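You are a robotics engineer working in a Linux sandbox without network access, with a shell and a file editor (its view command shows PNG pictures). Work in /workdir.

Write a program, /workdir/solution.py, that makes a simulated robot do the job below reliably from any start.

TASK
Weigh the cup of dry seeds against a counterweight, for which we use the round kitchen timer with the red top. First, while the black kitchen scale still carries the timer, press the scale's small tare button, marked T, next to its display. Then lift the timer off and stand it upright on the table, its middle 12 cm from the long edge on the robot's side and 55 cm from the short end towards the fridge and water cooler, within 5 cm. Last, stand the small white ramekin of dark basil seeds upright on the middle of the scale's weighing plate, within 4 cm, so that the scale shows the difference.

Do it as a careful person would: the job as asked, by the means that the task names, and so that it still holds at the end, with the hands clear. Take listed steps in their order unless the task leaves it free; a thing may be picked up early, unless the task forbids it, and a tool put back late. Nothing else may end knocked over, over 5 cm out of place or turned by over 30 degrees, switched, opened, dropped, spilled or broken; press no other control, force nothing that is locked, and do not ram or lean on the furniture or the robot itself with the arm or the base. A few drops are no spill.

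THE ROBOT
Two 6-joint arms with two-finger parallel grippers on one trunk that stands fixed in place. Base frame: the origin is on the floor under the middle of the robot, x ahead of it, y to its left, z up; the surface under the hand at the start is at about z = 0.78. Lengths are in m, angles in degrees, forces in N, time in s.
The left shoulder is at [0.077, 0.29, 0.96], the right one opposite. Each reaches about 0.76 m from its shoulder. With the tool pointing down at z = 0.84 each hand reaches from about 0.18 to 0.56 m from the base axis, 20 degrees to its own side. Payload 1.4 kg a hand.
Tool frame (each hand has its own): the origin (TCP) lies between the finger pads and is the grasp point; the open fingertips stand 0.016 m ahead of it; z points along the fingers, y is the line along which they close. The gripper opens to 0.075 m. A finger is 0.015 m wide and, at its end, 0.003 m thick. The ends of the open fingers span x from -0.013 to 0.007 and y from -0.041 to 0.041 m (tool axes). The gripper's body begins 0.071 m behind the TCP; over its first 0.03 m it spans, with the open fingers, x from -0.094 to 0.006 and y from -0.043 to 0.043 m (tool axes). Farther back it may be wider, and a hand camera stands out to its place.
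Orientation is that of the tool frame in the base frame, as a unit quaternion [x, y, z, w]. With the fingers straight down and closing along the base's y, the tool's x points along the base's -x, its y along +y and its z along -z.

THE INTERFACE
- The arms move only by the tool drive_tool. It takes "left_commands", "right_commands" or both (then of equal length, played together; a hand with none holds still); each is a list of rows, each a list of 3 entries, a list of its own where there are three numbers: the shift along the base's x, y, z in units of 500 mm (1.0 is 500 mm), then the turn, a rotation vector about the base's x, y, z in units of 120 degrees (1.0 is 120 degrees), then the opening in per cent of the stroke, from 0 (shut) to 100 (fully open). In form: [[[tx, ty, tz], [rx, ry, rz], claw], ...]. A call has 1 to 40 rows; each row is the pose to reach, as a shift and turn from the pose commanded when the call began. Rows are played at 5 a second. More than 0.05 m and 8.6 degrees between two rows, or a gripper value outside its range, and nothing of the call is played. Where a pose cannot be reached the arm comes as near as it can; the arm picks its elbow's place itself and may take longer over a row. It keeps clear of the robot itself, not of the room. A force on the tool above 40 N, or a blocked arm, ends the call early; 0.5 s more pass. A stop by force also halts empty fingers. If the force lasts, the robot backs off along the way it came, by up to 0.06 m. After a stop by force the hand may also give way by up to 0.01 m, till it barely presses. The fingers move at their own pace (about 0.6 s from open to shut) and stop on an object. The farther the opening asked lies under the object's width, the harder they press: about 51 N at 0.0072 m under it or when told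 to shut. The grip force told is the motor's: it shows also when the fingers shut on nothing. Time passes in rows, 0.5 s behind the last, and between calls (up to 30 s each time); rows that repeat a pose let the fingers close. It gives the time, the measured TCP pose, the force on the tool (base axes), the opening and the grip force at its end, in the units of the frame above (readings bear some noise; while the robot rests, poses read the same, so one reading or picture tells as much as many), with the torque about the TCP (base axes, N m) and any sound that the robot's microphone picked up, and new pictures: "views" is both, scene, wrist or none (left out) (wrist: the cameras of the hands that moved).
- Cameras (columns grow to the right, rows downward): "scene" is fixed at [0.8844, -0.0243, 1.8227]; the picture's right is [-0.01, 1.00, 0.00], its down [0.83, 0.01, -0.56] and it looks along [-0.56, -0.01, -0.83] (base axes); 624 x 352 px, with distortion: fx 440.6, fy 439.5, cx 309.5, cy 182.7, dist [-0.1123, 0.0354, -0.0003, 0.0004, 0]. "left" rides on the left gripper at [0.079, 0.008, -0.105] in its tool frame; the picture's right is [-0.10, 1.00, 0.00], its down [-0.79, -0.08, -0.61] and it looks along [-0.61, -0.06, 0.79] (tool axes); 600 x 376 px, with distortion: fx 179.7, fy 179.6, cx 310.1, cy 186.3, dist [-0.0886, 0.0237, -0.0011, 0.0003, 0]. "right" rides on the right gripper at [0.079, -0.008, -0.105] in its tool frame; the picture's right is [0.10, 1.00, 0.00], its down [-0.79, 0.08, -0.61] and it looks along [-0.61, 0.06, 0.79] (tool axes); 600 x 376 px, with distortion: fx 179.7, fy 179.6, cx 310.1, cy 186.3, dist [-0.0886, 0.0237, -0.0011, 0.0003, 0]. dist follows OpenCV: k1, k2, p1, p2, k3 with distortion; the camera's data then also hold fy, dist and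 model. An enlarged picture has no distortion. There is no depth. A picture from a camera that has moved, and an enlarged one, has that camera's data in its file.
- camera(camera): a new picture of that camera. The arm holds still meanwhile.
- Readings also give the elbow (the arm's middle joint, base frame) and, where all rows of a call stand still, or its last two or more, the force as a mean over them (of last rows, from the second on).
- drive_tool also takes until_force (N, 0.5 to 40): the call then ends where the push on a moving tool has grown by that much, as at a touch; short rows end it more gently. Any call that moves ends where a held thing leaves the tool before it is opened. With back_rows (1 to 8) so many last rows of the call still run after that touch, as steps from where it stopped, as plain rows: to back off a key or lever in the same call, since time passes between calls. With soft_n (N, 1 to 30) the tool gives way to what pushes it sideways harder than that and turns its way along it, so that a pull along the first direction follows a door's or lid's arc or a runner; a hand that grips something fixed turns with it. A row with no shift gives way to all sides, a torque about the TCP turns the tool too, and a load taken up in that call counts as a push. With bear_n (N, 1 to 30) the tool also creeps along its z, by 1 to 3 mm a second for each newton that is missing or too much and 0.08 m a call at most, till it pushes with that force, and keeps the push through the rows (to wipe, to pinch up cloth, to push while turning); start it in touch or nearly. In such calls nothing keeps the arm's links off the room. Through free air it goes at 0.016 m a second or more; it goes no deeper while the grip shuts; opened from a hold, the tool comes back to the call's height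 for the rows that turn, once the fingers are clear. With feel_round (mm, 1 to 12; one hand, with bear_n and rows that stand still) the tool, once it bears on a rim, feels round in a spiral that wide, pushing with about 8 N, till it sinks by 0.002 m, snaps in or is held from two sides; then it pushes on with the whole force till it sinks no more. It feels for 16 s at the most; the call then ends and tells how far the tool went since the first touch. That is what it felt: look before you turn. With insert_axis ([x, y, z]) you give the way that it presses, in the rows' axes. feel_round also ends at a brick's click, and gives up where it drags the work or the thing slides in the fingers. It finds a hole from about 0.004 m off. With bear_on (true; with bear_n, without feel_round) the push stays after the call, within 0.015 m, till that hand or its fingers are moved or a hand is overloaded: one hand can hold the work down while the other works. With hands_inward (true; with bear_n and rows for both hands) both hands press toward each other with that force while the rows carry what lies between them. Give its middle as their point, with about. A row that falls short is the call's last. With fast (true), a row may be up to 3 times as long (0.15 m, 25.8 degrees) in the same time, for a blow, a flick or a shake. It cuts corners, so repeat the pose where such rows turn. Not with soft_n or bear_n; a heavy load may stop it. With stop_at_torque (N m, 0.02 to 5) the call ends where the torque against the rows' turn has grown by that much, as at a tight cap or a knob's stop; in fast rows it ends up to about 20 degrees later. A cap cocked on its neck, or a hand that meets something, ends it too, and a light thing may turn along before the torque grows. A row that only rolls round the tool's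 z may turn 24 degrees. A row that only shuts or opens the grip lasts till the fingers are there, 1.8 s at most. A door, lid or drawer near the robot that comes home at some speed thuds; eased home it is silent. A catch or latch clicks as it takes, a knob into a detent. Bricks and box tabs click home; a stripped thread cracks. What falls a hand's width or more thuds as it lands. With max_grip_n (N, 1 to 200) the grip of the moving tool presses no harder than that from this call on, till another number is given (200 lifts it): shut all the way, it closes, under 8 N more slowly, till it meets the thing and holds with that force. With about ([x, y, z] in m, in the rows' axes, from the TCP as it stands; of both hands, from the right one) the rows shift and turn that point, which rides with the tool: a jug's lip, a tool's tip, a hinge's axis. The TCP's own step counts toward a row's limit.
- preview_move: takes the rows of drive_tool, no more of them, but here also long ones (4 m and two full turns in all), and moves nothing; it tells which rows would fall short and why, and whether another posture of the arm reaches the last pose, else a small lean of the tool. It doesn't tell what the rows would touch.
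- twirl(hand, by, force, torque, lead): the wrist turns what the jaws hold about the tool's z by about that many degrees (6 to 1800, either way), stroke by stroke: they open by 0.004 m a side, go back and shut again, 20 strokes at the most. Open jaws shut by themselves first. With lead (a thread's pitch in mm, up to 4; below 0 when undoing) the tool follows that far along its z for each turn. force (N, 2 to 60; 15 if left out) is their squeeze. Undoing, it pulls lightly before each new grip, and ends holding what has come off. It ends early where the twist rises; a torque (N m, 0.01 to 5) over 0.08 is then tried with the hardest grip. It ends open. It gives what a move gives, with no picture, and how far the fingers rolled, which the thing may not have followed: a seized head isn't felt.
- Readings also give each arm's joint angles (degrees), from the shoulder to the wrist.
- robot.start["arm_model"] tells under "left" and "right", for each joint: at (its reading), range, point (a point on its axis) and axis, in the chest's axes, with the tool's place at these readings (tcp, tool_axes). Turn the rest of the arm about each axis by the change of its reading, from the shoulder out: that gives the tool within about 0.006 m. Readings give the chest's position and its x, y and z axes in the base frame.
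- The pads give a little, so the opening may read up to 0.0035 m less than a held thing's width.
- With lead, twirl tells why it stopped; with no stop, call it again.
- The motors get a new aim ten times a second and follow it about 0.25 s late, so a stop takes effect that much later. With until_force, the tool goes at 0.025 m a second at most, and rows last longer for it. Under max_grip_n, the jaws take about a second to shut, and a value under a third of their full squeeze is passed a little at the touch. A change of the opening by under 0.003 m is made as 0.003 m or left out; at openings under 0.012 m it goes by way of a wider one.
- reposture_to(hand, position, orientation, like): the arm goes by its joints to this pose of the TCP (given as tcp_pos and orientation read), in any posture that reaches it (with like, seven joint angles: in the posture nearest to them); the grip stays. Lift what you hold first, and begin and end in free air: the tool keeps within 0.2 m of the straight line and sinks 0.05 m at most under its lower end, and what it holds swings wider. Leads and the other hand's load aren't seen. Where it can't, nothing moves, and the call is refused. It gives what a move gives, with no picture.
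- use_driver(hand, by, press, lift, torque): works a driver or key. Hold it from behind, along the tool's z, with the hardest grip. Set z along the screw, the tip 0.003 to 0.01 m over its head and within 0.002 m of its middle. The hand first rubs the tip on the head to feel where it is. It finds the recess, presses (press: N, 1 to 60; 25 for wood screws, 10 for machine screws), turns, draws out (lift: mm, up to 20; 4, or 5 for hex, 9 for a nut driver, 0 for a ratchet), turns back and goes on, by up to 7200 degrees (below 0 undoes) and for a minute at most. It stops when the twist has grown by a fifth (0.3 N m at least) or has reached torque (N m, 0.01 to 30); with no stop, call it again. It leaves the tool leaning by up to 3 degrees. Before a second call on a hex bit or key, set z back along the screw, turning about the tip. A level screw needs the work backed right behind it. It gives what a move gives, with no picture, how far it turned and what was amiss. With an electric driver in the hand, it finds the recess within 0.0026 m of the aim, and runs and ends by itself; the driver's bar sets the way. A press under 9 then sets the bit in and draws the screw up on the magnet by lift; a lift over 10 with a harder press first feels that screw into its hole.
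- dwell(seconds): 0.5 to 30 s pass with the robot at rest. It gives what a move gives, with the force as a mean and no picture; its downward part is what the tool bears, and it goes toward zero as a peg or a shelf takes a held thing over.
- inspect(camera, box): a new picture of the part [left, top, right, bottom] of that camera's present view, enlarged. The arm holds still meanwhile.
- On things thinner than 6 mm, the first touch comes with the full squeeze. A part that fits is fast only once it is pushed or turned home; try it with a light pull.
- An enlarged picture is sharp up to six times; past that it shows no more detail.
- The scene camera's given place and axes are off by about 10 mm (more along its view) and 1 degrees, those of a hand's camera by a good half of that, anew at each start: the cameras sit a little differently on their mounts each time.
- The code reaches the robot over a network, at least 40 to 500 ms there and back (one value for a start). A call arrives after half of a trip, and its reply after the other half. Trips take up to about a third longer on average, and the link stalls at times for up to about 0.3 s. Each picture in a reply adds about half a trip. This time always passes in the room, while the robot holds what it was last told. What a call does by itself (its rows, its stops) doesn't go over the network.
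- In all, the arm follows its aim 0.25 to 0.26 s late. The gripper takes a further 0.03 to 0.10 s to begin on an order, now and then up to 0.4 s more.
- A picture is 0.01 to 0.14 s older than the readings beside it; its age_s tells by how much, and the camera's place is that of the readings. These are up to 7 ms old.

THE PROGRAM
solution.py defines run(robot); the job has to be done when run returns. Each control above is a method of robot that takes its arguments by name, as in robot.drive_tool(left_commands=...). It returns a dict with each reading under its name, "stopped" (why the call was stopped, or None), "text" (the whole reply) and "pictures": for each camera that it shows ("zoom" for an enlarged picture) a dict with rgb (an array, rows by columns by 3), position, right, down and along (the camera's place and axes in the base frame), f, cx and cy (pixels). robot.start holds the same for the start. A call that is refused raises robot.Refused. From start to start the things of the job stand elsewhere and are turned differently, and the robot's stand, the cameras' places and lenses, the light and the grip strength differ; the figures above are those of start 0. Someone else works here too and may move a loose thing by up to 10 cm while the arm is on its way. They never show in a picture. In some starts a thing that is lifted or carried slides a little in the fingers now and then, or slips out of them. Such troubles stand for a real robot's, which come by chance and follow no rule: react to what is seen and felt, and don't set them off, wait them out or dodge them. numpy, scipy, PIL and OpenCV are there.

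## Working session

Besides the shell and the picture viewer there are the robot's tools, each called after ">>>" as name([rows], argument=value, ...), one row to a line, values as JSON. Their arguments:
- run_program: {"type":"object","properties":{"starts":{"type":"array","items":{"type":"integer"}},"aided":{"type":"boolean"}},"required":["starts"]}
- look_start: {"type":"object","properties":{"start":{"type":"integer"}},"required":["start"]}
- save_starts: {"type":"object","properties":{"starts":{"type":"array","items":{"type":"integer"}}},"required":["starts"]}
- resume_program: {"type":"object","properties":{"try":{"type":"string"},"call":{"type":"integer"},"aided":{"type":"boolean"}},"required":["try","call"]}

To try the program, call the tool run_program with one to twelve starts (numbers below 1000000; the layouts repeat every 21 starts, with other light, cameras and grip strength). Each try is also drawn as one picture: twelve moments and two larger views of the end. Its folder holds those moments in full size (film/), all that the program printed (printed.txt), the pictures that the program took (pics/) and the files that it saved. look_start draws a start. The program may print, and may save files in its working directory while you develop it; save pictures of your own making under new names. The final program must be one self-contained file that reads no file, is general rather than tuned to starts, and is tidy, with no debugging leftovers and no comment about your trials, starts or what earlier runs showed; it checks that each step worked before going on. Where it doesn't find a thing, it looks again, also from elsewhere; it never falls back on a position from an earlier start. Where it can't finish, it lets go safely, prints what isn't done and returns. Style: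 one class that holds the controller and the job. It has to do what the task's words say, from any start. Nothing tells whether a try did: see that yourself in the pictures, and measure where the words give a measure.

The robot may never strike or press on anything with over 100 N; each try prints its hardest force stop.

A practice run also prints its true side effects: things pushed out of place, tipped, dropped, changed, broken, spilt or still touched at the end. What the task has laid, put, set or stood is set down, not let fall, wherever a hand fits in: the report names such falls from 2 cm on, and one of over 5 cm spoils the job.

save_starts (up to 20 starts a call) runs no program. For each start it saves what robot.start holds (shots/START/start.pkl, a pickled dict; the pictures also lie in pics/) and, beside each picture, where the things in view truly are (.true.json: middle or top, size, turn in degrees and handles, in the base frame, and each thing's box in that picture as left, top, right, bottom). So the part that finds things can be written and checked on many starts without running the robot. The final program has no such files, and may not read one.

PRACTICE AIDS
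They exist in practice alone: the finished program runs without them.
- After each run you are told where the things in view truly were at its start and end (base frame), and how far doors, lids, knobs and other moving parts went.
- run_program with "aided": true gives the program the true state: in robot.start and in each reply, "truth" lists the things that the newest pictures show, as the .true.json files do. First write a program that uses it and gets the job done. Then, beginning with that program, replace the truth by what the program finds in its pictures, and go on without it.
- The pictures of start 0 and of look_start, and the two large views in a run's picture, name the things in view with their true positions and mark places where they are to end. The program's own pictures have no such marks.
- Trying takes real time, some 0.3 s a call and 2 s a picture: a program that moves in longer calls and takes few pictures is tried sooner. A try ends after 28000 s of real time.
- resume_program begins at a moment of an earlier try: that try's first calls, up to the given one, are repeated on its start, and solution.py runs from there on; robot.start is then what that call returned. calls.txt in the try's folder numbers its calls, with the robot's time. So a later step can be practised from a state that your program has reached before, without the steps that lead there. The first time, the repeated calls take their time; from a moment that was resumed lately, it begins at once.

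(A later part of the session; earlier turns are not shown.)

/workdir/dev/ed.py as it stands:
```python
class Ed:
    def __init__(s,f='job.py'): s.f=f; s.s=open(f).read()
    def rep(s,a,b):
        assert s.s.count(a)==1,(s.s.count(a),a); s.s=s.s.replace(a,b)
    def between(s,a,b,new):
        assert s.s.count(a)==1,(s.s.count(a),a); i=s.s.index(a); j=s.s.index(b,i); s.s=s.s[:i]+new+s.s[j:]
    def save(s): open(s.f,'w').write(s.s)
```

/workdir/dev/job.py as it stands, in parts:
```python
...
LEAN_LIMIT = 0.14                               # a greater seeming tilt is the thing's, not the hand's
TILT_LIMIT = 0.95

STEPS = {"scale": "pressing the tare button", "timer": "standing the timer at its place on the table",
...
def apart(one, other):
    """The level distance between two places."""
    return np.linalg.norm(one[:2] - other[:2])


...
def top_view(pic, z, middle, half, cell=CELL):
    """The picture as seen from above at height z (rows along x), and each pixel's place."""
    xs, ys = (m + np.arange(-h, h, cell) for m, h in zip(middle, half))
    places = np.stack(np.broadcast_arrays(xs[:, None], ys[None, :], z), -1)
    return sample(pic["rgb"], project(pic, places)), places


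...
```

```bash
cd /workdir && for s in 0 2 4 11; do echo == $s; grep "grip<_carry_once" -A1 runs/013_start$s/trace.txt | cut -c1-200; done; n=$(grep -n "grip<_carry_once" runs/013_start0/trace.txt | head -1 | cut -d: -f1); sed -n "$n,+32p" runs/013_start0/trace.txt | cut -c1-200; echo; n=$(grep -n "grip<_carry_once" runs/013_start2/trace.txt | head -1 | cut -d: -f1); sed -n "$n,+32p" runs/013_start2/trace.txt | cut -c1-200
```

```text
== 0
86 t134.0 grip<_carry_once l d[0.0 0.0 0.0] p[0.3485 0.119 0.8496] F[2.0 -1.4 -1.9] w0.0751 g0 ti[0.266 0.131 0.797] t0 me[0.358 -0.145 0.803] t0  
87 t136.0 move<rise<park<clear_hands l d[0.0 0.0 65.4] p[0.351 0.1173 0.9143] F[0.3 1.2 -2.9] w0.0751 g0 ti[0.266 0.131 0.797] t0 me[0.358 -0.145 0.803] t0  
--
145 t232.4 grip<_carry_once r d[0.0 0.0 0.0] p[0.3998 -0.1153 0.8528] F[-2.3 -1.4 -0.5] w0.0304 g0 ti[0.385 0.193 0.797] t0 me[0.38 -0.091 0.814] t17  
146 t234.4 move<rise<park<clear_hands r d[0.0 0.0 62.2] p[0.4032 -0.113 0.9108] F[-0.7 -0.3 -2.2] w0.0304 g0 ti[0.385 0.193 0.797] t0 me[0.38 -0.092 0.814] t17  
== 2
79 t98.6 grip<_carry_once l d[0.0 0.0 0.0] p[0.3745 0.0234 0.851] F[0.7 -2.9 -1.5] w0.0750 g0 ti[0.372 0.028 0.807] t24 me[0.435 -0.321 0.803] t0  
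80 t100.3 move<rise<park<clear_hands l d[0.0 0.0 64.0] p[0.3779 0.0214 0.9156] F[0.7 -0.5 -2.7] w0.0750 g0 ti[0.372 0.028 0.807] t24 me[0.435 -0.321 0.803] t0  
--
145 t187.6 grip<_carry_once r d[0.0 0.0 0.0] p[0.4267 -0.2109 0.8552] F[-2.7 -1.4 -0.5] w0.0298 g0 ti[0.38 0.098 0.797] t0 me[0.42 -0.188 0.815] t18  
146 t189.1 move<rise<park<clear_hands r d[0.0 0.0 59.8] p[0.4324 -0.2089 0.9127] F[-1.9 -1.2 -4.1] w0.0298 g0 ti[0.38 0.098 0.797] t0 me[0.419 -0.191 0.814] t18  
== 4
76 t119.7 grip<_carry_once l d[0.0 0.0 0.0] p[0.4823 0.1281 0.8427] F[2.4 -1.2 -1.4] w0.0749 g1 ti[0.473 0.136 0.806] t21 me[0.41 -0.161 0.803] t0  
77 t121.6 move<rise<park<clear_hands l d[0.0 0.0 72.3] p[0.4851 0.1271 0.9154] F[0.4 0.3 -2.4] w0.0749 g0 ti[0.475 0.135 0.806] t20 me[0.41 -0.161 0.803] t0  
--
140 t223.2 grip<_carry_once r d[0.0 0.0 0.0] p[0.4754 -0.1002 0.851] F[-2.5 -1.7 -0.1] w0.0298 g0 ti[0.48 0.2 0.797] t0 me[0.461 -0.085 0.815] t20  
141 t225.1 move<rise<park<clear_hands r d[0.0 0.0 64.0] p[0.4796 -0.097 0.911] F[-1.2 -0.5 -3.0] w0.0298 g0 ti[0.48 0.2 0.797] t0 me[0.461 -0.089 0.814] t18  
== 11
75 t99.6 grip<_carry_once l d[0.0 0.0 0.0] p[0.4849 0.0571 0.8426] F[2.3 -2.7 -1.7] w0.0750 g0 ti[0.461 0.074 0.808] t26 me[0.501 -0.204 0.803] t0  
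76 t101.3 move<rise<park<clear_hands l d[0.0 0.0 72.4] p[0.4894 0.0552 0.9165] F[-1.0 0.2 -4.5] w0.0750 g0 ti[0.461 0.074 0.808] t26 me[0.501 -0.204 0.803] t0  
--
142 t192.2 grip<_carry_once r d[0.0 0.0 0.0] p[0.5159 -0.1724 0.855] F[-3.9 -1.0 0.3] w0.0304 g0 ti[0.484 0.147 0.797] t0 me[0.507 -0.142 0.814] t17  
143 t193.9 move<rise<park<clear_hands r d[0.0 0.0 60.0] p[0.5177 -0.1706 0.907] F[-0.1 -1.0 -3.7] w0.0304 g0 ti[0.484 0.147 0.797] t0 me[0.508 -0.144 0.813] t17  
86 t134.0 grip<_carry_once l d[0.0 0.0 0.0] p[0.3485 0.119 0.8496] F[2.0 -1.4 -1.9] w0.0751 g0 ti[0.266 0.131 0.797] t0 me[0.358 -0.145 0.803] t0  
87 t136.0 move<rise<park<clear_hands l d[0.0 0.0 65.4] p[0.351 0.1173 0.9143] F[0.3 1.2 -2.9] w0.0751 g0 ti[0.266 0.131 0.797] t0 me[0.358 -0.145 0.803] t0  
88 t139.2 move<park<clear_hands l d[-71.0 302.7 105.7] p[0.2818 0.417 1.0263] F[-3.0 -2.5 -2.6] w0.0751 g0 ti[0.266 0.131 0.797] t0 me[0.358 -0.145 0.803] t0  
89 t143.7 move<clear_hands<find l d[-211.8 133.0 -16.3] p[0.0711 0.5501 1.0108] F[0.5 -3.1 -1.6] w0.0751 g0 ti[0.266 0.131 0.797] t0 me[0.358 -0.145 0.803] t0  
91 scene find timer [0.2704 0.1288 0.7725] [-0.6 -0.6 -0.0] q1.00 guess [0.282 0.126 0.789]
92 t149.7 move<park<home_in<pick l d[208.9 -130.1 9.2] p[0.2771 0.4211 1.0197] F[-4.9 -1.8 -2.4] w0.0751 g0 ti[0.266 0.131 0.797] t0 me[0.358 -0.145 0.803] t0  
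93 t152.8 move<home_in<pick l d[-10.1 -289.6 -104.7] p[0.2703 0.1329 0.9181] F[-1.2 2.5 0.2] w0.0751 g0 ti[0.266 0.131 0.797] t0 me[0.358 -0.145 0.803] t0  
95 left search_near<home_in<pick timer [0.2693 0.1147 0.7886] [-4.1 -2.9 0.0] q1.00 guess [0.264 0.119 0.789]
96 t155.4 move<home_in<pick l d[-10.9 -6.0 -26.8] p[0.2586 0.1259 0.8913] F[0.9 1.1 2.0] w0.0751 g0 ti[0.266 0.131 0.797] t0 me[0.358 -0.145 0.803] t0  
98 left follow<home_in<pick timer [0.2673 0.1157 0.7887] [-4.2 -2.6 0.0] q1.00 guess [0.268 0.117 0.789]
99 t160.5 pick l d[0.7 0.2 -63.9] p[0.2593 0.1251 0.8268] F[-0.5 -0.1 3.1] w0.0751 g0 ti[0.266 0.131 0.797] t0 me[0.358 -0.145 0.803] t0  
101 left follow<pick timer [0.2649 0.1197 0.7888] [-4.2 -2.9 0.0] q0.79 guess [0.264 0.12 0.788]
102 t163.9 grip<pick l d[0.0 0.0 0.0] p[0.259 0.125 0.8258] F[-0.5 1.2 3.2] w0.0609 g51 ti[0.266 0.131 0.797] t0 me[0.358 -0.145 0.803] t0  
103 left hanging<carry<_carry_once timer [0.0037 -0.0027 -0.0378] [-0.1 -0.3 0.0] q0.75 guess [0.004 -0.002 -0.038]
104 t166.3 move<carry<_carry_once l d[0.2 -0.0 34.0] p[0.2517 0.1316 0.8512] F[0.1 1.2 -5.2] w0.0609 g51 ti[0.257 0.138 0.822] t3 me[0.358 -0.145 0.803] t0  
105 t167.7 move<carry<_carry_once l d[7.5 -6.6 8.6] p[0.2589 0.1252 0.8588] F[1.4 -1.1 -2.8] w0.0609 g51 ti[0.265 0.131 0.83] t1 me[0.358 -0.145 0.803] t0  
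106 left hanging<carry<_carry_once timer [0.004 -0.0033 -0.0381] [-0.1 -0.2 0.0] q0.75 guess [0.004 -0.003 -0.038]
107 t171.8 move<carry<_carry_once l d[106.3 68.6 1.0] p[0.362 0.1898 0.8618] F[-3.6 0.6 -2.4] w0.0609 g51 ti[0.367 0.192 0.834] t0 me[0.358 -0.145 0.803] t0  
108 t173.2 move<carry<_carry_once l d[3.2 4.0 -2.0] p[0.3669 0.1936 0.8602] F[-3.8 -0.4 -1.6] w0.0609 g51 ti[0.371 0.195 0.832] t0 me[0.358 -0.145 0.803] t0  
109 t174.7 touch_down<set_down l d[0.0 0.0 -10.0] p[0.3709 0.1917 0.8546] F[1.5 0.1 1.8] w0.0609 g51 ti[0.376 0.194 0.827] t0 me[0.358 -0.145 0.803] t0  
110 t176.2 touch_down<set_down l d[0.0 0.0 -10.0] p[0.3711 0.1921 0.8446] F[-0.5 -0.5 0.7] w0.0609 g51 ti[0.376 0.194 0.817] t0 me[0.358 -0.145 0.803] t0  
111 t177.8 touch_down<set_down l d[0.0 0.0 -10.0] p[0.3712 0.193 0.8348] F[-0.3 -1.0 0.6] w0.0609 g51 ti[0.376 0.195 0.807] t0 me[0.358 -0.145 0.803] t0  
112 t179.4 touch_down<set_down l d[0.0 0.0 -10.0] p[0.3722 0.193 0.8249] F[-0.4 -0.4 1.9] w0.0609 g50 ti[0.377 0.195 0.798] t0 me[0.358 -0.145 0.803] t0  
113 t180.9 touch_down<set_down l d[0.0 0.0 -10.0] p[0.3796 0.1908 0.8244] F[-1.5 -0.3 8.9] w0.0609 g51 ti[0.385 0.193 0.798] t1 me[0.358 -0.145 0.803] t0  
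114 t182.2 touch_down<set_down l d[0.0 0.0 10.0] p[0.3793 0.1906 0.8254] F[1.4 0.2 -2.8] w0.0609 g51 ti[0.385 0.193 0.798] t1 me[0.358 -0.145 0.803] t0  
115 t184.0 grip<set_down l d[0.0 0.0 0.0] p[0.3787 0.1913 0.8251] F[1.2 -1.0 -1.6] w0.0748 g0 ti[0.385 0.193 0.797] t0 me[0.358 -0.145 0.803] t0  
116 t186.2 move<rise<park<clear_hands l d[0.0 0.0 89.9] p[0.3748 0.1931 0.91] F[0.4 0.5 -1.7] w0.0748 g0 ti[0.385 0.193 0.797] t0 me[0.358 -0.145 0.803] t0  
117 t188.9 move<park<clear_hands l d[-94.8 226.9 110.0] p[0.2817 0.4157 1.0248] F[-3.2 -1.8 -3.5] w0.0748 g0 ti[0.385 0.193 0.797] t0 me[0.358 -0.145 0.803] t0  
118 t193.6 move<clear_hands<find l d[-211.7 134.3 -14.8] p[0.0701 0.5522 1.011] F[-0.2 -2.2 -1.1] w0.0748 g0 ti[0.385 0.193 0.797] t0 me[0.358 -0.145 0.803] t0  
120 scene find timer [0.3906 0.1902 0.7747] [-0.7 -0.8 0.0] q1.00 guess [0.398 0.186 0.789]
122 scene find scale [0.3041 0.0177 0.7969] [-0.6 -1.3 -0.4] q1.00 guess [0.304 0.016 0.798] shows_mark=True
124 scene find ramekin [0.3644 -0.1477 0.7856] [-1.0 -1.3 0.0] q0.98 guess [0.366 -0.146 0.789]
125 t201.0 grip<pick r d[0.0 0.0 0.0] p[0.0701 -0.5522 1.011] F[0.3 -1.5 1.7] w0.0299 g0 ti[0.385 0.193 0.797] t0 me[0.358 -0.145 0.803] t0  

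79 t98.6 grip<_carry_once l d[0.0 0.0 0.0] p[0.3745 0.0234 0.851] F[0.7 -2.9 -1.5] w0.0750 g0 ti[0.372 0.028 0.807] t24 me[0.435 -0.321 0.803] t0  
80 t100.3 move<rise<park<clear_hands l d[0.0 0.0 64.0] p[0.3779 0.0214 0.9156] F[0.7 -0.5 -2.7] w0.0750 g0 ti[0.372 0.028 0.807] t24 me[0.435 -0.321 0.803] t0  
81 t104.0 move<park<clear_hands l d[-97.9 398.6 104.4] p[0.2812 0.4163 1.0277] F[-3.2 -3.6 -2.5] w0.0750 g0 ti[0.372 0.028 0.807] t24 me[0.435 -0.321 0.803] t0  
82 t108.3 move<clear_hands<find l d[-211.2 133.7 -17.7] p[0.0702 0.5507 1.0097] F[0.5 1.6 1.5] w0.0750 g0 ti[0.372 0.028 0.807] t24 me[0.435 -0.321 0.803] t0  
84 scene find timer [0.3687 0.0303 0.79] [-21.9 0.6 0.0] q0.96 guess [0.372 0.048 0.789]
85 t113.3 move<park<home_in<pick l d[209.8 -130.7 10.3] p[0.2776 0.4216 1.0203] F[-2.9 -0.5 -2.3] w0.0750 g0 ti[0.372 0.028 0.807] t24 me[0.435 -0.321 0.803] t0  
86 t116.6 move<home_in<pick l d[89.2 -338.2 -105.3] p[0.3716 0.086 0.9188] F[-0.5 1.4 2.3] w0.0750 g0 ti[0.372 0.028 0.807] t24 me[0.435 -0.321 0.803] t0  
88 left search_near<home_in<pick timer [0.381 0.0154 0.7884] [-12.9 -1.8 -0.0] q0.49 guess [0.369 0.04 0.789] timer [0.3805 0.0191 0.7959] [-10.1 -4.4 0.0] q0.56 guess [0.369 0.065 0.795] timer [0.379
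89 t120.4 move<home_in<pick l d[-5.1 -24.9 -22.4] p[0.3651 0.0597 0.8971] F[-0.5 2.0 2.9] w0.0750 g0 ti[0.372 0.028 0.807] t24 me[0.435 -0.321 0.803] t0  
91 left follow<home_in<pick timer [0.376 0.01 0.8019] [-25.6 -4.0 -0.0] q0.99 guess [0.377 0.012 0.8]
92 t124.6 pick l d[1.1 -26.6 -62.9] p[0.3666 0.0319 0.8341] F[2.0 1.1 2.5] w0.0750 g0 ti[0.372 0.028 0.807] t24 me[0.435 -0.321 0.803] t0  
94 left follow<pick timer [0.3699 0.0122 0.8022] [-25.9 -4.4 -0.0] q0.67 guess [0.372 0.014 0.8]
95 t126.9 grip<pick l d[0.0 0.0 0.0] p[0.3665 0.032 0.834] F[-1.0 1.1 2.0] w0.0615 g58 ti[0.374 0.03 0.806] t22 me[0.435 -0.321 0.803] t0  
96 left hanging<carry<_carry_once timer [0.0045 -0.0032 -0.0375] [0.6 -0.3 -0.0] q0.57 guess [0.001 -0.004 -0.037]
97 t129.4 move<carry<_carry_once l d[0.4 -14.1 26.5] p[0.3605 0.0244 0.8513] F[-4.5 5.6 -1.2] w0.0615 g58 ti[0.366 0.032 0.822] t3 me[0.435 -0.321 0.803] t0  
98 t130.5 move<carry<_carry_once l d[6.4 -6.5 9.2] p[0.3673 0.0179 0.8598] F[1.6 -2.0 0.0] w0.0615 g58 ti[0.373 0.025 0.83] t1 me[0.435 -0.321 0.803] t0  
99 left hanging<carry<_carry_once timer [0.0046 -0.0047 -0.0383] [0.8 -0.2 -0.0] q0.85 guess [0.005 -0.003 -0.037]
100 t133.2 move<carry<_carry_once l d[0.9 77.3 0.7] p[0.3659 0.0906 0.8569] F[3.2 -2.7 -3.0] w0.0615 g58 ti[0.37 0.095 0.828] t2 me[0.435 -0.321 0.803] t0  
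101 t134.3 move<carry<_carry_once l d[2.3 4.6 3.6] p[0.3686 0.0962 0.8607] F[3.5 -3.5 -2.9] w0.0615 g58 ti[0.373 0.1 0.832] t1 me[0.435 -0.321 0.803] t0  
102 t135.6 touch_down<set_down l d[0.0 0.0 -10.0] p[0.3705 0.0955 0.8578] F[-2.3 -0.9 1.9] w0.0615 g58 ti[0.375 0.099 0.829] t0 me[0.435 -0.321 0.803] t0  
103 t136.9 touch_down<set_down l d[0.0 0.0 -10.0] p[0.3699 0.0958 0.848] F[-1.2 0.6 1.8] w0.0615 g58 ti[0.375 0.1 0.819] t0 me[0.435 -0.321 0.803] t0  
104 t138.2 touch_down<set_down l d[0.0 0.0 -10.0] p[0.3703 0.0955 0.8376] F[0.3 -0.9 0.6] w0.0615 g58 ti[0.376 0.1 0.809] t0 me[0.435 -0.321 0.803] t0  
105 t139.4 touch_down<set_down l d[0.0 0.0 -10.0] p[0.3703 0.0957 0.8279] F[0.1 0.2 1.7] w0.0615 g58 ti[0.376 0.1 0.799] t0 me[0.435 -0.321 0.803] t0  
106 t140.7 touch_down<set_down l d[0.0 0.0 -10.0] p[0.3738 0.0936 0.8259] F[-2.3 0.7 7.2] w0.0615 g58 ti[0.38 0.098 0.798] t1 me[0.435 -0.321 0.803] t0  
107 t141.8 touch_down<set_down l d[0.0 0.0 10.0] p[0.374 0.0935 0.8267] F[0.8 -1.6 -2.2] w0.0615 g58 ti[0.38 0.098 0.798] t1 me[0.435 -0.321 0.803] t0  
108 t143.3 grip<set_down l d[0.0 0.0 0.0] p[0.373 0.0942 0.8265] F[-0.4 0.0 -2.2] w0.0750 g0 ti[0.38 0.098 0.797] t0 me[0.435 -0.321 0.803] t0  
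109 t145.2 move<rise<park<clear_hands l d[0.0 0.0 88.5] p[0.3733 0.095 0.912] F[-0.4 0.0 -3.9] w0.0750 g0 ti[0.38 0.098 0.797] t0 me[0.435 -0.321 0.803] t0  
110 t148.3 move<park<clear_hands l d[-93.3 325.0 108.0] p[0.2812 0.4169 1.0263] F[-3.2 -3.4 -2.6] w0.0750 g0 ti[0.38 0.098 0.797] t0 me[0.435 -0.321 0.803] t0  
111 t152.6 move<clear_hands<find l d[-211.2 133.1 -16.3] p[0.0714 0.5488 1.0104] F[0.0 -2.4 -2.5] w0.0750 g0 ti[0.38 0.098 0.797] t0 me[0.435 -0.321 0.803] t0  
113 scene find timer [0.3782 0.1061 0.7824] [0.1 0.4 0.0] q1.00 guess [0.384 0.102 0.789]
115 scene find scale [0.3005 -0.073 0.8029] [0.0 -0.2 0.5] q1.00 guess [0.296 -0.074 0.798] shows_mark=True
117 scene find ramekin [0.441 -0.3123 0.7885] [-0.3 -0.3 0.0] q1.00 guess [0.442 -0.312 0.789]
118 t157.0 grip<pick r d[0.0 0.0 0.0] p[0.0701 -0.552 1.0107] F[0.4 -1.4 1.1] w0.0300 g0 ti[0.38 0.098 0.797] t0 me[0.435 -0.321 0.803] t0  
```

View /workdir/runs/013_start0/film.png

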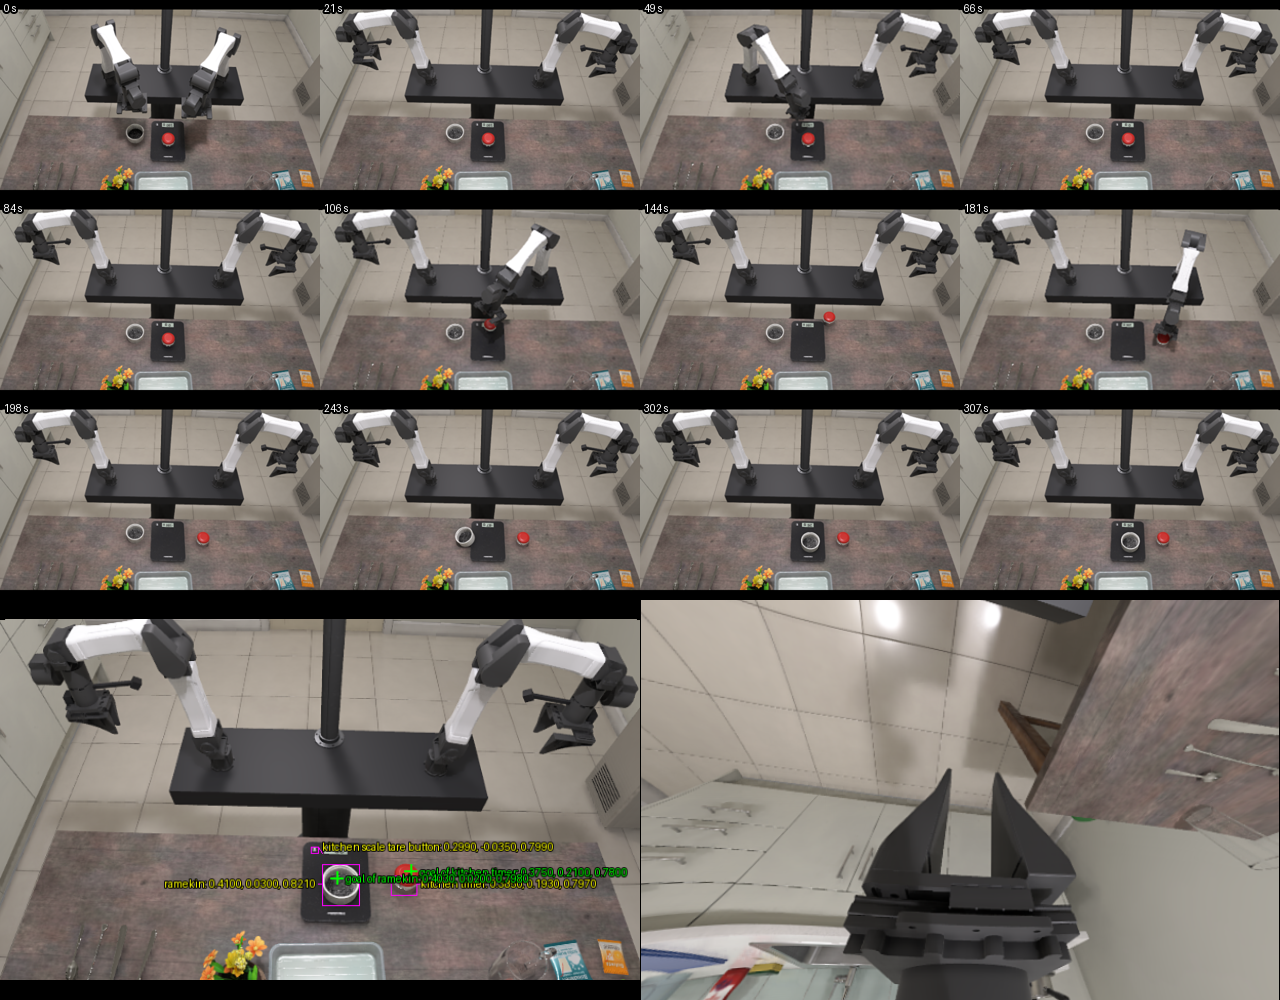

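```bash
cd /workdir/dev && python3 - <<'E'
from ed import Ed
e=Ed()
e.rep('''TILT_LIMIT = 0.95
''','''TILT_LIMIT = 0.95                               # a thing that leans more can't be taken from above
''')
e.save()
import ast,re
src=open('job.py').read(); t=ast.parse(src)
names=[n.name for n in ast.walk(t) if isinstance(n,(ast.FunctionDef,ast.ClassDef))]+[x.id for n in t.body if isinstance(n,ast.Assign) for tg in n.targets for x in ast.walk(tg) if isinstance(x,ast.Name)]
print([n for n in names if len(re.findall(r'\b'+n+r'\b',src))<2], max(map(len,src.split('\n'))), len(src.split('\n')))
E
cd .. && cp dev/job.py solution.py
```

```text
['__init__'] 119 852
```

>>> run_program(starts=[20,2100,2101,2102,2103,2104,2105,2106,2107,2108])

```text
start 20: the program ran to its end; ended at 198 s after 171 calls; force stops 0; side effects: none; picture: runs/014_start20/film.png
truly, at the start (base frame, m): kitchen scale tare button middle [0.349, -0.085, 0.799], slid to -0.0 (shut 0.0, open 0.002); kitchen timer middle [0.453, -0.03, 0.815], turned -90.0 degrees; table front strip top [0.425, -0.05, 0.78], turned -90.0 degrees; ramekin middle [0.42, -0.25, 0.803], turned 177.0 degrees; kitchen scale pan top [0.453, -0.03, 0.798], turned -90.0 degrees; dial middle [0.453, -0.03, 0.846], turned to 0.0 degrees (shut 0.0, open 355.0); kitchen scale middle [0.435, -0.03, 0.789], turned -90.0 degrees; artificial flower bunch middle [0.694, -0.243, 0.877], turned -90.0 degrees
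truly, at the end (base frame, m): kitchen scale tare button middle [0.349, -0.085, 0.799], slid to -0.0 (shut 0.0, open 0.002); kitchen timer middle [0.43, 0.161, 0.797], turned -66.0 degrees; table front strip top [0.425, -0.05, 0.78], turned -90.0 degrees; ramekin middle [0.457, -0.027, 0.821], turned -162.0 degrees; kitchen scale pan top [0.453, -0.03, 0.798], turned -90.0 degrees
truly, parts that move: kitchen scale tare button slides from 0 (shut) to 2 (open) mm: -0 at the start, -0 to 1.1 on the way, -0 at the end; dial turns from 0 (shut) to 355 (open) degrees: 0 at the start, 0 to 0.1 on the way, 0.1 at the end
Looking again: the timer has slid in the fingers.
Done: the scale is tared, the timer stands at its place and the ramekin on the plate.

start 2100: the program ran to its end; ended at 157 s after 123 calls; force stops 0; side effects: none; picture: runs/014_start2100/film.png
truly, at the start (base frame, m): kitchen scale tare button middle [0.299, -0.035, 0.799], slid to -0.0 (shut 0.0, open 0.002); kitchen timer middle [0.403, 0.02, 0.815], turned -90.0 degrees; table front strip top [0.375, 0.0, 0.78], turned -90.0 degrees; ramekin middle [0.358, -0.145, 0.803], turned 94.0 degrees; kitchen scale pan top [0.403, 0.02, 0.798], turned -90.0 degrees; dial middle [0.403, 0.02, 0.846], turned to 0.0 degrees (shut 0.0, open 355.0); kitchen scale middle [0.385, 0.02, 0.789], turned -90.0 degrees; artificial flower bunch middle [0.644, -0.193, 0.877], turned -90.0 degrees; woven flower basket middle [0.657, -0.185, 0.826], turned -90.0 degrees; clear plastic tub middle [0.65, 0.0, 0.812], turned -88.0 degrees; coconut jelly middle [0.649, 0.0, 0.79]; glass mug middle [0.612, 0.432, 0.846], turned 110.0 degrees
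truly, at the end (base frame, m): kitchen scale tare button middle [0.299, -0.035, 0.799], slid to -0.0 (shut 0.0, open 0.002); kitchen timer middle [0.372, 0.196, 0.797], turned -68.0 degrees; table front strip top [0.375, 0.0, 0.78], turned -90.0 degrees; ramekin middle [0.407, 0.023, 0.821], turned 104.0 degrees; kitchen scale pan top [0.403, 0.02, 0.798], turned -90.0 degrees
truly, parts that move: kitchen scale tare button slides from 0 (shut) to 2 (open) mm: -0 at the start, -0 to 1 on the way, -0 at the end; dial turns from 0 (shut) to 355 (open) degrees: 0 at the start, 0 to 0 on the way, 0 at the end
Done: the scale is tared, the timer stands at its place and the ramekin on the plate.

start 2101: the program ran to its end; ended at 170 s after 138 calls; force stops 0; side effects: none; picture: runs/014_start2101/film.png
truly, at the start (base frame, m): kitchen scale tare button middle [0.349, -0.035, 0.799], slid to -0.0 (shut 0.0, open 0.002); kitchen timer middle [0.453, 0.02, 0.815], turned -90.0 degrees; table front strip top [0.425, 0.0, 0.78], turned -90.0 degrees; ramekin middle [0.448, -0.242, 0.803], turned 60.0 degrees; dial middle [0.453, 0.02, 0.846], turned to 0.0 degrees (shut 0.0, open 355.0); kitchen scale middle [0.435, 0.02, 0.789], turned -90.0 degrees; artificial flower bunch middle [0.694, -0.193, 0.877], turned -90.0 degrees; woven flower basket middle [0.707, -0.185, 0.826], turned -90.0 degrees
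truly, at the end (base frame, m): kitchen scale tare button middle [0.349, -0.035, 0.799], slid to -0.0 (shut 0.0, open 0.002); kitchen timer middle [0.421, 0.191, 0.797], turned -71.0 degrees; table front strip top [0.425, 0.0, 0.78], turned -90.0 degrees; ramekin middle [0.46, 0.012, 0.821], turned 88.0 degrees; kitchen scale pan top [0.453, 0.02, 0.798], turned -90.0 degrees
truly, parts that move: kitchen scale tare button slides from 0 (shut) to 2 (open) mm: -0 at the start, -0 to 0.6 on the way, -0 at the end; dial turns from 0 (shut) to 355 (open) degrees: 0 at the start, 0 to 0 on the way, 0 at the end
Done: the scale is tared, the timer stands at its place and the ramekin on the plate.

start 2102: the program ran to its end; ended at 170 s after 137 calls; force stops 0; side effects: none; picture: runs/014_start2102/film.png
truly, at the start (base frame, m): kitchen scale tare button middle [0.299, -0.135, 0.799], slid to -0.0 (shut 0.0, open 0.002); kitchen timer middle [0.403, -0.08, 0.815], turned -90.0 degrees; table front strip top [0.375, -0.1, 0.78], turned -90.0 degrees; ramekin middle [0.435, -0.321, 0.803], turned -87.0 degrees; kitchen scale pan top [0.403, -0.08, 0.798], turned -90.0 degrees; dial middle [0.403, -0.08, 0.846], turned to 0.0 degrees (shut 0.0, open 355.0); kitchen scale middle [0.385, -0.08, 0.789], turned -90.0 degrees; artificial flower bunch middle [0.644, -0.293, 0.877], turned -90.0 degrees; woven flower basket middle [0.657, -0.285, 0.826], turned -90.0 degrees; clear plastic tub middle [0.65, -0.1, 0.812], turned -88.0 degrees; coconut jelly middle [0.649, -0.1, 0.79]
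truly, at the end (base frame, m): kitchen scale tare button middle [0.299, -0.135, 0.799], slid to -0.0 (shut 0.0, open 0.002); kitchen timer middle [0.374, 0.087, 0.797], turned -76.0 degrees; table front strip top [0.375, -0.1, 0.78], turned -90.0 degrees; ramekin middle [0.411, -0.084, 0.821], turned -57.0 degrees; kitchen scale pan top [0.403, -0.08, 0.798], turned -90.0 degrees
truly, parts that move: kitchen scale tare button slides from 0 (shut) to 2 (open) mm: -0 at the start, -0 to 1.3 on the way, -0 at the end; dial turns from 0 (shut) to 355 (open) degrees: 0 at the start, 0 to 0 on the way, 0 at the end
Done: the scale is tared, the timer stands at its place and the ramekin on the plate.

start 2103: the program ran to its end; ended at 168 s after 139 calls; force stops 0; side effects: none; picture: runs/014_start2103/film.png
truly, at the start (base frame, m): kitchen scale tare button middle [0.299, -0.085, 0.799], slid to -0.0 (shut 0.0, open 0.002); kitchen timer middle [0.403, -0.03, 0.815], turned -90.0 degrees; table front strip top [0.375, -0.05, 0.78], turned -90.0 degrees; ramekin middle [0.447, -0.234, 0.803], turned -24.0 degrees; kitchen scale pan top [0.403, -0.03, 0.798], turned -90.0 degrees; dial middle [0.403, -0.03, 0.846], turned to 0.0 degrees (shut 0.0, open 355.0); kitchen scale middle [0.385, -0.03, 0.789], turned -90.0 degrees; artificial flower bunch middle [0.644, -0.243, 0.877], turned -90.0 degrees; woven flower basket middle [0.657, -0.235, 0.826], turned -90.0 degrees; clear plastic tub middle [0.65, -0.05, 0.812], turned -88.0 degrees; coconut jelly middle [0.649, -0.05, 0.79]
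truly, at the end (base frame, m): kitchen scale tare button middle [0.299, -0.085, 0.799], slid to -0.0 (shut 0.0, open 0.002); kitchen timer middle [0.382, 0.159, 0.797], turned -63.0 degrees; table front strip top [0.375, -0.05, 0.78], turned -90.0 degrees; ramekin middle [0.409, -0.036, 0.821], turned 0.0 degrees; kitchen scale pan top [0.403, -0.03, 0.798], turned -90.0 degrees
truly, parts that move: kitchen scale tare button slides from 0 (shut) to 2 (open) mm: -0 at the start, -0 to 0.9 on the way, -0 at the end; dial turns from 0 (shut) to 355 (open) degrees: 0 at the start, 0 to 0.1 on the way, 0.1 at the end
Done: the scale is tared, the timer stands at its place and the ramekin on the plate.

start 2104: the program ran to its end; ended at 158 s after 131 calls; force stops 0; side effects: none; picture: runs/014_start2104/film.png
truly, at the start (base frame, m): kitchen scale tare button middle [0.399, -0.035, 0.799], slid to -0.0 (shut 0.0, open 0.002); kitchen timer middle [0.503, 0.02, 0.815], turned -90.0 degrees; ramekin middle [0.41, -0.161, 0.803], turned -121.0 degrees; dial middle [0.503, 0.02, 0.846], turned to 0.0 degrees (shut 0.0, open 355.0); kitchen scale middle [0.485, 0.02, 0.789], turned -90.0 degrees
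truly, at the end (base frame, m): kitchen scale tare button middle [0.399, -0.035, 0.799], slid to -0.0 (shut 0.0, open 0.002); kitchen timer middle [0.476, 0.192, 0.797], turned -72.0 degrees; table front strip top [0.475, 0.0, 0.78], turned -90.0 degrees; ramekin middle [0.512, 0.019, 0.821], turned -113.0 degrees; kitchen scale pan top [0.503, 0.02, 0.798], turned -90.0 degrees
truly, parts that move: kitchen scale tare button slides from 0 (shut) to 2 (open) mm: -0 at the start, -0 to 0.8 on the way, -0 at the end; dial turns from 0 (shut) to 355 (open) degrees: 0 at the start, 0 to 0 on the way, 0 at the end
Done: the scale is tared, the timer stands at its place and the ramekin on the plate.

start 2105: the program ran to its end; ended at 203 s after 148 calls; force stops 0; side effects: none; picture: runs/014_start2105/film.png
truly, at the start (base frame, m): kitchen scale tare button middle [0.399, -0.085, 0.799], slid to -0.0 (shut 0.0, open 0.002); kitchen timer middle [0.503, -0.03, 0.815], turned -90.0 degrees; table front strip top [0.475, -0.05, 0.78], turned -90.0 degrees; ramekin middle [0.448, -0.268, 0.803], turned -14.0 degrees; kitchen scale pan top [0.503, -0.03, 0.798], turned -90.0 degrees; dial middle [0.503, -0.03, 0.846], turned to 0.0 degrees (shut 0.0, open 355.0); kitchen scale middle [0.485, -0.03, 0.789], turned -90.0 degrees
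truly, at the end (base frame, m): kitchen scale tare button middle [0.399, -0.085, 0.799], slid to -0.0 (shut 0.0, open 0.002); kitchen timer middle [0.481, 0.15, 0.797], turned -80.0 degrees; table front strip top [0.475, -0.05, 0.78], turned -90.0 degrees; ramekin middle [0.513, -0.028, 0.821], turned -3.0 degrees; kitchen scale pan top [0.503, -0.03, 0.798], turned -90.0 degrees
truly, parts that move: kitchen scale tare button slides from 0 (shut) to 2 (open) mm: -0 at the start, -0 to 0.5 on the way, -0 at the end; dial turns from 0 (shut) to 355 (open) degrees: 0 at the start, 0 to 0.1 on the way, 0.1 at the end
Done: the scale is tared, the timer stands at its place and the ramekin on the plate.

start 2106: the program ran to its end; ended at 171 s after 132 calls; force stops 0; side effects: none; picture: runs/014_start2106/film.png
truly, at the start (base frame, m): kitchen scale tare button middle [0.299, -0.085, 0.799], slid to -0.0 (shut 0.0, open 0.002); kitchen timer middle [0.403, -0.03, 0.815], turned -90.0 degrees; table front strip top [0.375, -0.05, 0.78], turned -90.0 degrees; ramekin middle [0.452, -0.285, 0.803], turned -77.0 degrees; kitchen scale pan top [0.403, -0.03, 0.798], turned -90.0 degrees; dial middle [0.403, -0.03, 0.846], turned to 0.0 degrees (shut 0.0, open 355.0); kitchen scale middle [0.385, -0.03, 0.789], turned -90.0 degrees; artificial flower bunch middle [0.644, -0.243, 0.877], turned -90.0 degrees; woven flower basket middle [0.657, -0.235, 0.826], turned -90.0 degrees; clear plastic tub middle [0.65, -0.05, 0.812], turned -88.0 degrees; coconut jelly middle [0.649, -0.05, 0.79]
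truly, at the end (base frame, m): kitchen scale tare button middle [0.299, -0.085, 0.799], slid to -0.0 (shut 0.0, open 0.002); kitchen timer middle [0.379, 0.146, 0.797], turned -74.0 degrees; table front strip top [0.375, -0.05, 0.78], turned -90.0 degrees; ramekin middle [0.408, -0.026, 0.821], turned -44.0 degrees; kitchen scale pan top [0.403, -0.03, 0.798], turned -90.0 degrees
truly, parts that move: kitchen scale tare button slides from 0 (shut) to 2 (open) mm: -0 at the start, -0 to 0.9 on the way, -0 at the end; dial turns from 0 (shut) to 355 (open) degrees: 0 at the start, 0 to 0.1 on the way, 0.1 at the end
Done: the scale is tared, the timer stands at its place and the ramekin on the plate.

start 2107: the program ran to its end; ended at 198 s after 169 calls; force stops 0; side effects: none; picture: runs/014_start2107/film.png
truly, at the start (base frame, m): kitchen scale tare button middle [0.349, -0.085, 0.799], slid to -0.0 (shut 0.0, open 0.002); kitchen timer middle [0.453, -0.03, 0.815], turned -90.0 degrees; ramekin middle [0.544, -0.268, 0.803], turned 5.0 degrees; kitchen scale pan top [0.453, -0.03, 0.798], turned -90.0 degrees; dial middle [0.453, -0.03, 0.846], turned to 0.0 degrees (shut 0.0, open 355.0); kitchen scale middle [0.435, -0.03, 0.789], turned -90.0 degrees; artificial flower bunch middle [0.694, -0.243, 0.877], turned -90.0 degrees
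truly, at the end (base frame, m): kitchen scale tare button middle [0.349, -0.085, 0.799], slid to -0.0 (shut 0.0, open 0.002); kitchen timer middle [0.431, 0.15, 0.797], turned -70.0 degrees; table front strip top [0.425, -0.05, 0.78], turned -90.0 degrees; ramekin middle [0.46, -0.036, 0.821], turned 34.0 degrees; kitchen scale pan top [0.453, -0.03, 0.798], turned -90.0 degrees
truly, parts that move: kitchen scale tare button slides from 0 (shut) to 2 (open) mm: -0 at the start, -0 to 0.6 on the way, -0 at the end; dial turns from 0 (shut) to 355 (open) degrees: 0 at the start, 0 to 0.4 on the way, 0.4 at the end
Looking again: the timer has slid in the fingers.
Done: the scale is tared, the timer stands at its place and the ramekin on the plate.

start 2108: the program ran to its end; ended at 172 s after 135 calls; force stops 0; side effects: none; picture: runs/014_start2108/film.png
truly, at the start (base frame, m): kitchen scale tare button middle [0.349, -0.085, 0.799], slid to -0.0 (shut 0.0, open 0.002); kitchen timer middle [0.453, -0.03, 0.815], turned -90.0 degrees; table front strip top [0.425, -0.05, 0.78], turned -90.0 degrees; ramekin middle [0.489, -0.253, 0.803], turned 75.0 degrees; dial middle [0.453, -0.03, 0.846], turned to 0.0 degrees (shut 0.0, open 355.0); kitchen scale middle [0.435, -0.03, 0.789], turned -90.0 degrees; artificial flower bunch middle [0.694, -0.243, 0.877], turned -90.0 degrees
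truly, at the end (base frame, m): kitchen scale tare button middle [0.349, -0.085, 0.799], slid to -0.0 (shut 0.0, open 0.002); kitchen timer middle [0.416, 0.144, 0.797], turned -73.0 degrees; table front strip top [0.425, -0.05, 0.78], turned -90.0 degrees; ramekin middle [0.459, -0.034, 0.821], turned 97.0 degrees; kitchen scale pan top [0.453, -0.03, 0.798], turned -90.0 degrees
truly, parts that move: kitchen scale tare button slides from 0 (shut) to 2 (open) mm: -0 at the start, -0 to 1.2 on the way, -0 at the end; dial turns from 0 (shut) to 355 (open) degrees: 0 at the start, 0 to 0 on the way, 0 at the end
Done: the scale is tared, the timer stands at its place and the ramekin on the plate.
```

```bash
cd /workdir && ls runs/014_start20/pics | tr '\n' ' '; echo; sed -n 20,45p runs/014_start20/calls.txt | cut -c1-150; cat runs/014_start20/printed.txt; ls runs/014_start20/film; cat runs/014_start20/pics/$(ls runs/014_start20/pics | grep zoom | grep json | tail -1)
```

```text
000_left.json 000_left.png 000_right.json 000_right.png 000_scene.json 000_scene.png 002_left.json 002_left.png 003_zoom.json 003_zoom.png 006_right.json 006_right.png 007_zoom.json 007_zoom.png 011_scene.json 011_scene.png 012_zoom.json 012_zoom.png 013_scene.json 013_scene.png 014_zoom.json 014_zoom.png 015_scene.json 015_scene.png 016_zoom.json 016_zoom.png 017_scene.json 017_scene.png 018_zoom.json 018_zoom.png 023_right.json 023_right.png 024_zoom.json 024_zoom.png 026_right.json 026_right.png 027_zoom.json 027_zoom.png 033_right.json 033_right.png 034_zoom.json 034_zoom.png 038_right.json 038_right.png 039_zoom.json 039_zoom.png 044_right.json 044_right.png 045_zoom.json 045_zoom.png 050_scene.json 050_scene.png 051_zoom.json 051_zoom.png 052_scene.json 052_scene.png 053_zoom.json 053_zoom.png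 054_scene.json 054_scene.png 055_zoom.json 055_zoom.png 057_left.json 057_left.png 058_zoom.json 058_zoom.png 061_left.json 061_left.png 062_zoom.json 062_zoom.png 066_scene.json 066_scene.png 067_zoom.json 067_zoom.png 071_left.json 071_left.png 072_zoom.json 072_zoom.png 075_left.json 075_left.png 076_zoom.json 076_zoom.png 077_left.json 077_left.png 078_zoom.json 078_zoom.png 083_left.json 083_left.png 084_zoom.json 084_zoom.png 087_left.json 087_left.png 088_zoom.json 088_zoom.png 091_left.json 091_left.png 092_zoom.json 092_zoom.png 094_left.json 094_left.png 099_left.json 099_left.png 110_scene.json 110_scene.png 111_zoom.json 111_zoom.png 115_left.json 115_left.png 116_zoom.json 116_zoom.png 119_left.json 119_left.png 120_zoom.json 120_zoom.png 122_left.json 122_left.png 123_zoom.json 123_zoom.png 126_left.json 126_left.png 130_left.json 130_left.png 146_scene.json 146_scene.png 147_zoom.json 147_zoom.png 148_scene.json 148_scene.png 149_zoom.json 149_zoom.png 150_scene.json 150_scene.png 151_zoom.json 151_zoom.png 156_right.json 156_right.png 157_zoom.json 157_zoom.png 159_right.json 159_right.png 160_zoom.json 160_zoom.png 162_right.json 162_right.png 163_zoom.json 163_zoom.png 165_right.json 165_right.png 170_right.json 170_right.png 173_right.json 173_right.png 176_right.json 176_right.png 190_scene.json 190_scene.png 191_zoom.json 191_zoom.png 192_scene.json 192_scene.png 193_zoom.json 193_zoom.png 194_scene.json 194_scene.png 195_zoom.json 195_zoom.png 
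20 28.1 s camera
21 28.4 s inspect
22 29.4 s drive_tool
23 29.5 s camera
24 29.8 s inspect
25 30.8 s drive_tool
26 31.8 s drive_tool
27 32.8 s drive_tool
28 33.7 s drive_tool
29 33.9 s camera
30 34.0 s inspect
31 35.0 s drive_tool
32 36.0 s drive_tool
33 36.0 s camera
34 36.1 s inspect
35 38.4 s drive_tool
36 39.4 s drive_tool
37 42.0 s dwell
38 42.0 s camera
39 42.1 s inspect
40 43.8 s drive_tool
41 46.8 s drive_tool
42 50.9 s drive_tool
43 51.0 s camera
44 52.2 s inspect
45 52.4 s camera
Looking again: the timer has slid in the fingers.
Done: the scale is tared, the timer stands at its place and the ramekin on the plate.
00_0s.png
01_17s.png
02_25s.png
03_51s.png
04_60s.png
05_74s.png
06_98s.png
07_116s.png
08_150s.png
09_159s.png
10_189s.png
11_198s.png
{"position": [1.0199, -0.0974, 1.7552], "right": [0.0135, 0.9999, 0.0], "down": [0.7764, -0.0105, -0.6301], "along": [-0.63, 0.0085, -0.7765], "f": 2776.1, "cx": 191.7, "cy": -185.0, "age_s": 0.101}
```

View /workdir/runs/014_start20/film.png

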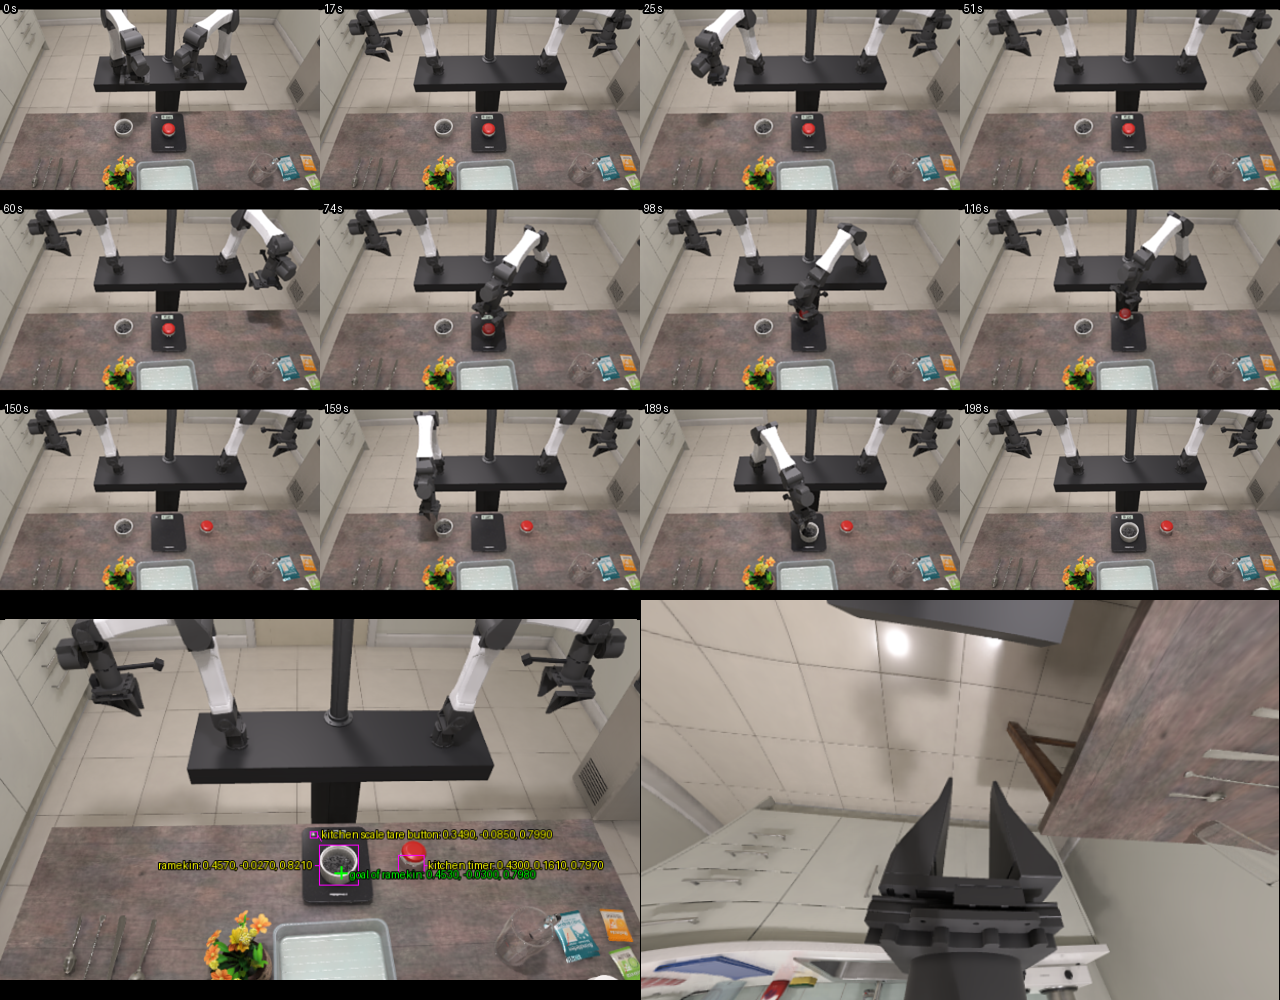

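```bash
cd /workdir/dev && cat > disp.py <<'E'
import sys,glob,json,cv2,numpy as np
from job import *
rows=[]
for run in sys.argv[1:]:
    tiles=[]; prev=None
    for f in sorted(glob.glob(run+'/pics/*.json')):
        if 'true' in f: continue
        if 'zoom' not in f: prev=f; continue
        if 'scene' not in prev: continue
        pic={k:(np.array(v) if isinstance(v,list) else v) for k,v in json.load(open(f)).items()}
        pic['rgb']=cv2.imread(f[:-4]+'png')[:,:,::-1]
        h,w=pic['rgb'].shape[:2]
        ray=pic['along']+pic['right']*(w/2-pic['cx'])/pic['f']+pic['down']*(h/2-pic['cy'])/pic['f']
        p=pic['position']+ray*(0.798-pic['position'][2])/ray[2]
        if not tiles: p0=p
        if apart(p,p0)>0.025: continue
        t=np.nan_to_num(top_view(pic,0.798,p0[:2],(0.026,0.075),0.0008)[0])[::-1,::-1].astype(np.uint8)[:64,:186].copy()
        cv2.putText(t,f.split('/')[-1][:3],(2,10),0,0.35,(255,255,0),1); tiles.append(t)
    tiles=tiles[:1]+tiles[-5:] if len(tiles)>6 else tiles
    lab=np.zeros((64,70,3),np.uint8); cv2.putText(lab,run.split('start')[-1],(2,35),0,0.6,(255,255,255),1)
    rows.append(np.hstack([lab]+tiles+[np.zeros_like(tiles[0])]*(6-len(tiles))))
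cv2.imwrite('a.png',np.vstack(rows)[:,:,::-1])
E
python3 disp.py ../runs/014_start*
```

```text
(no output)
```

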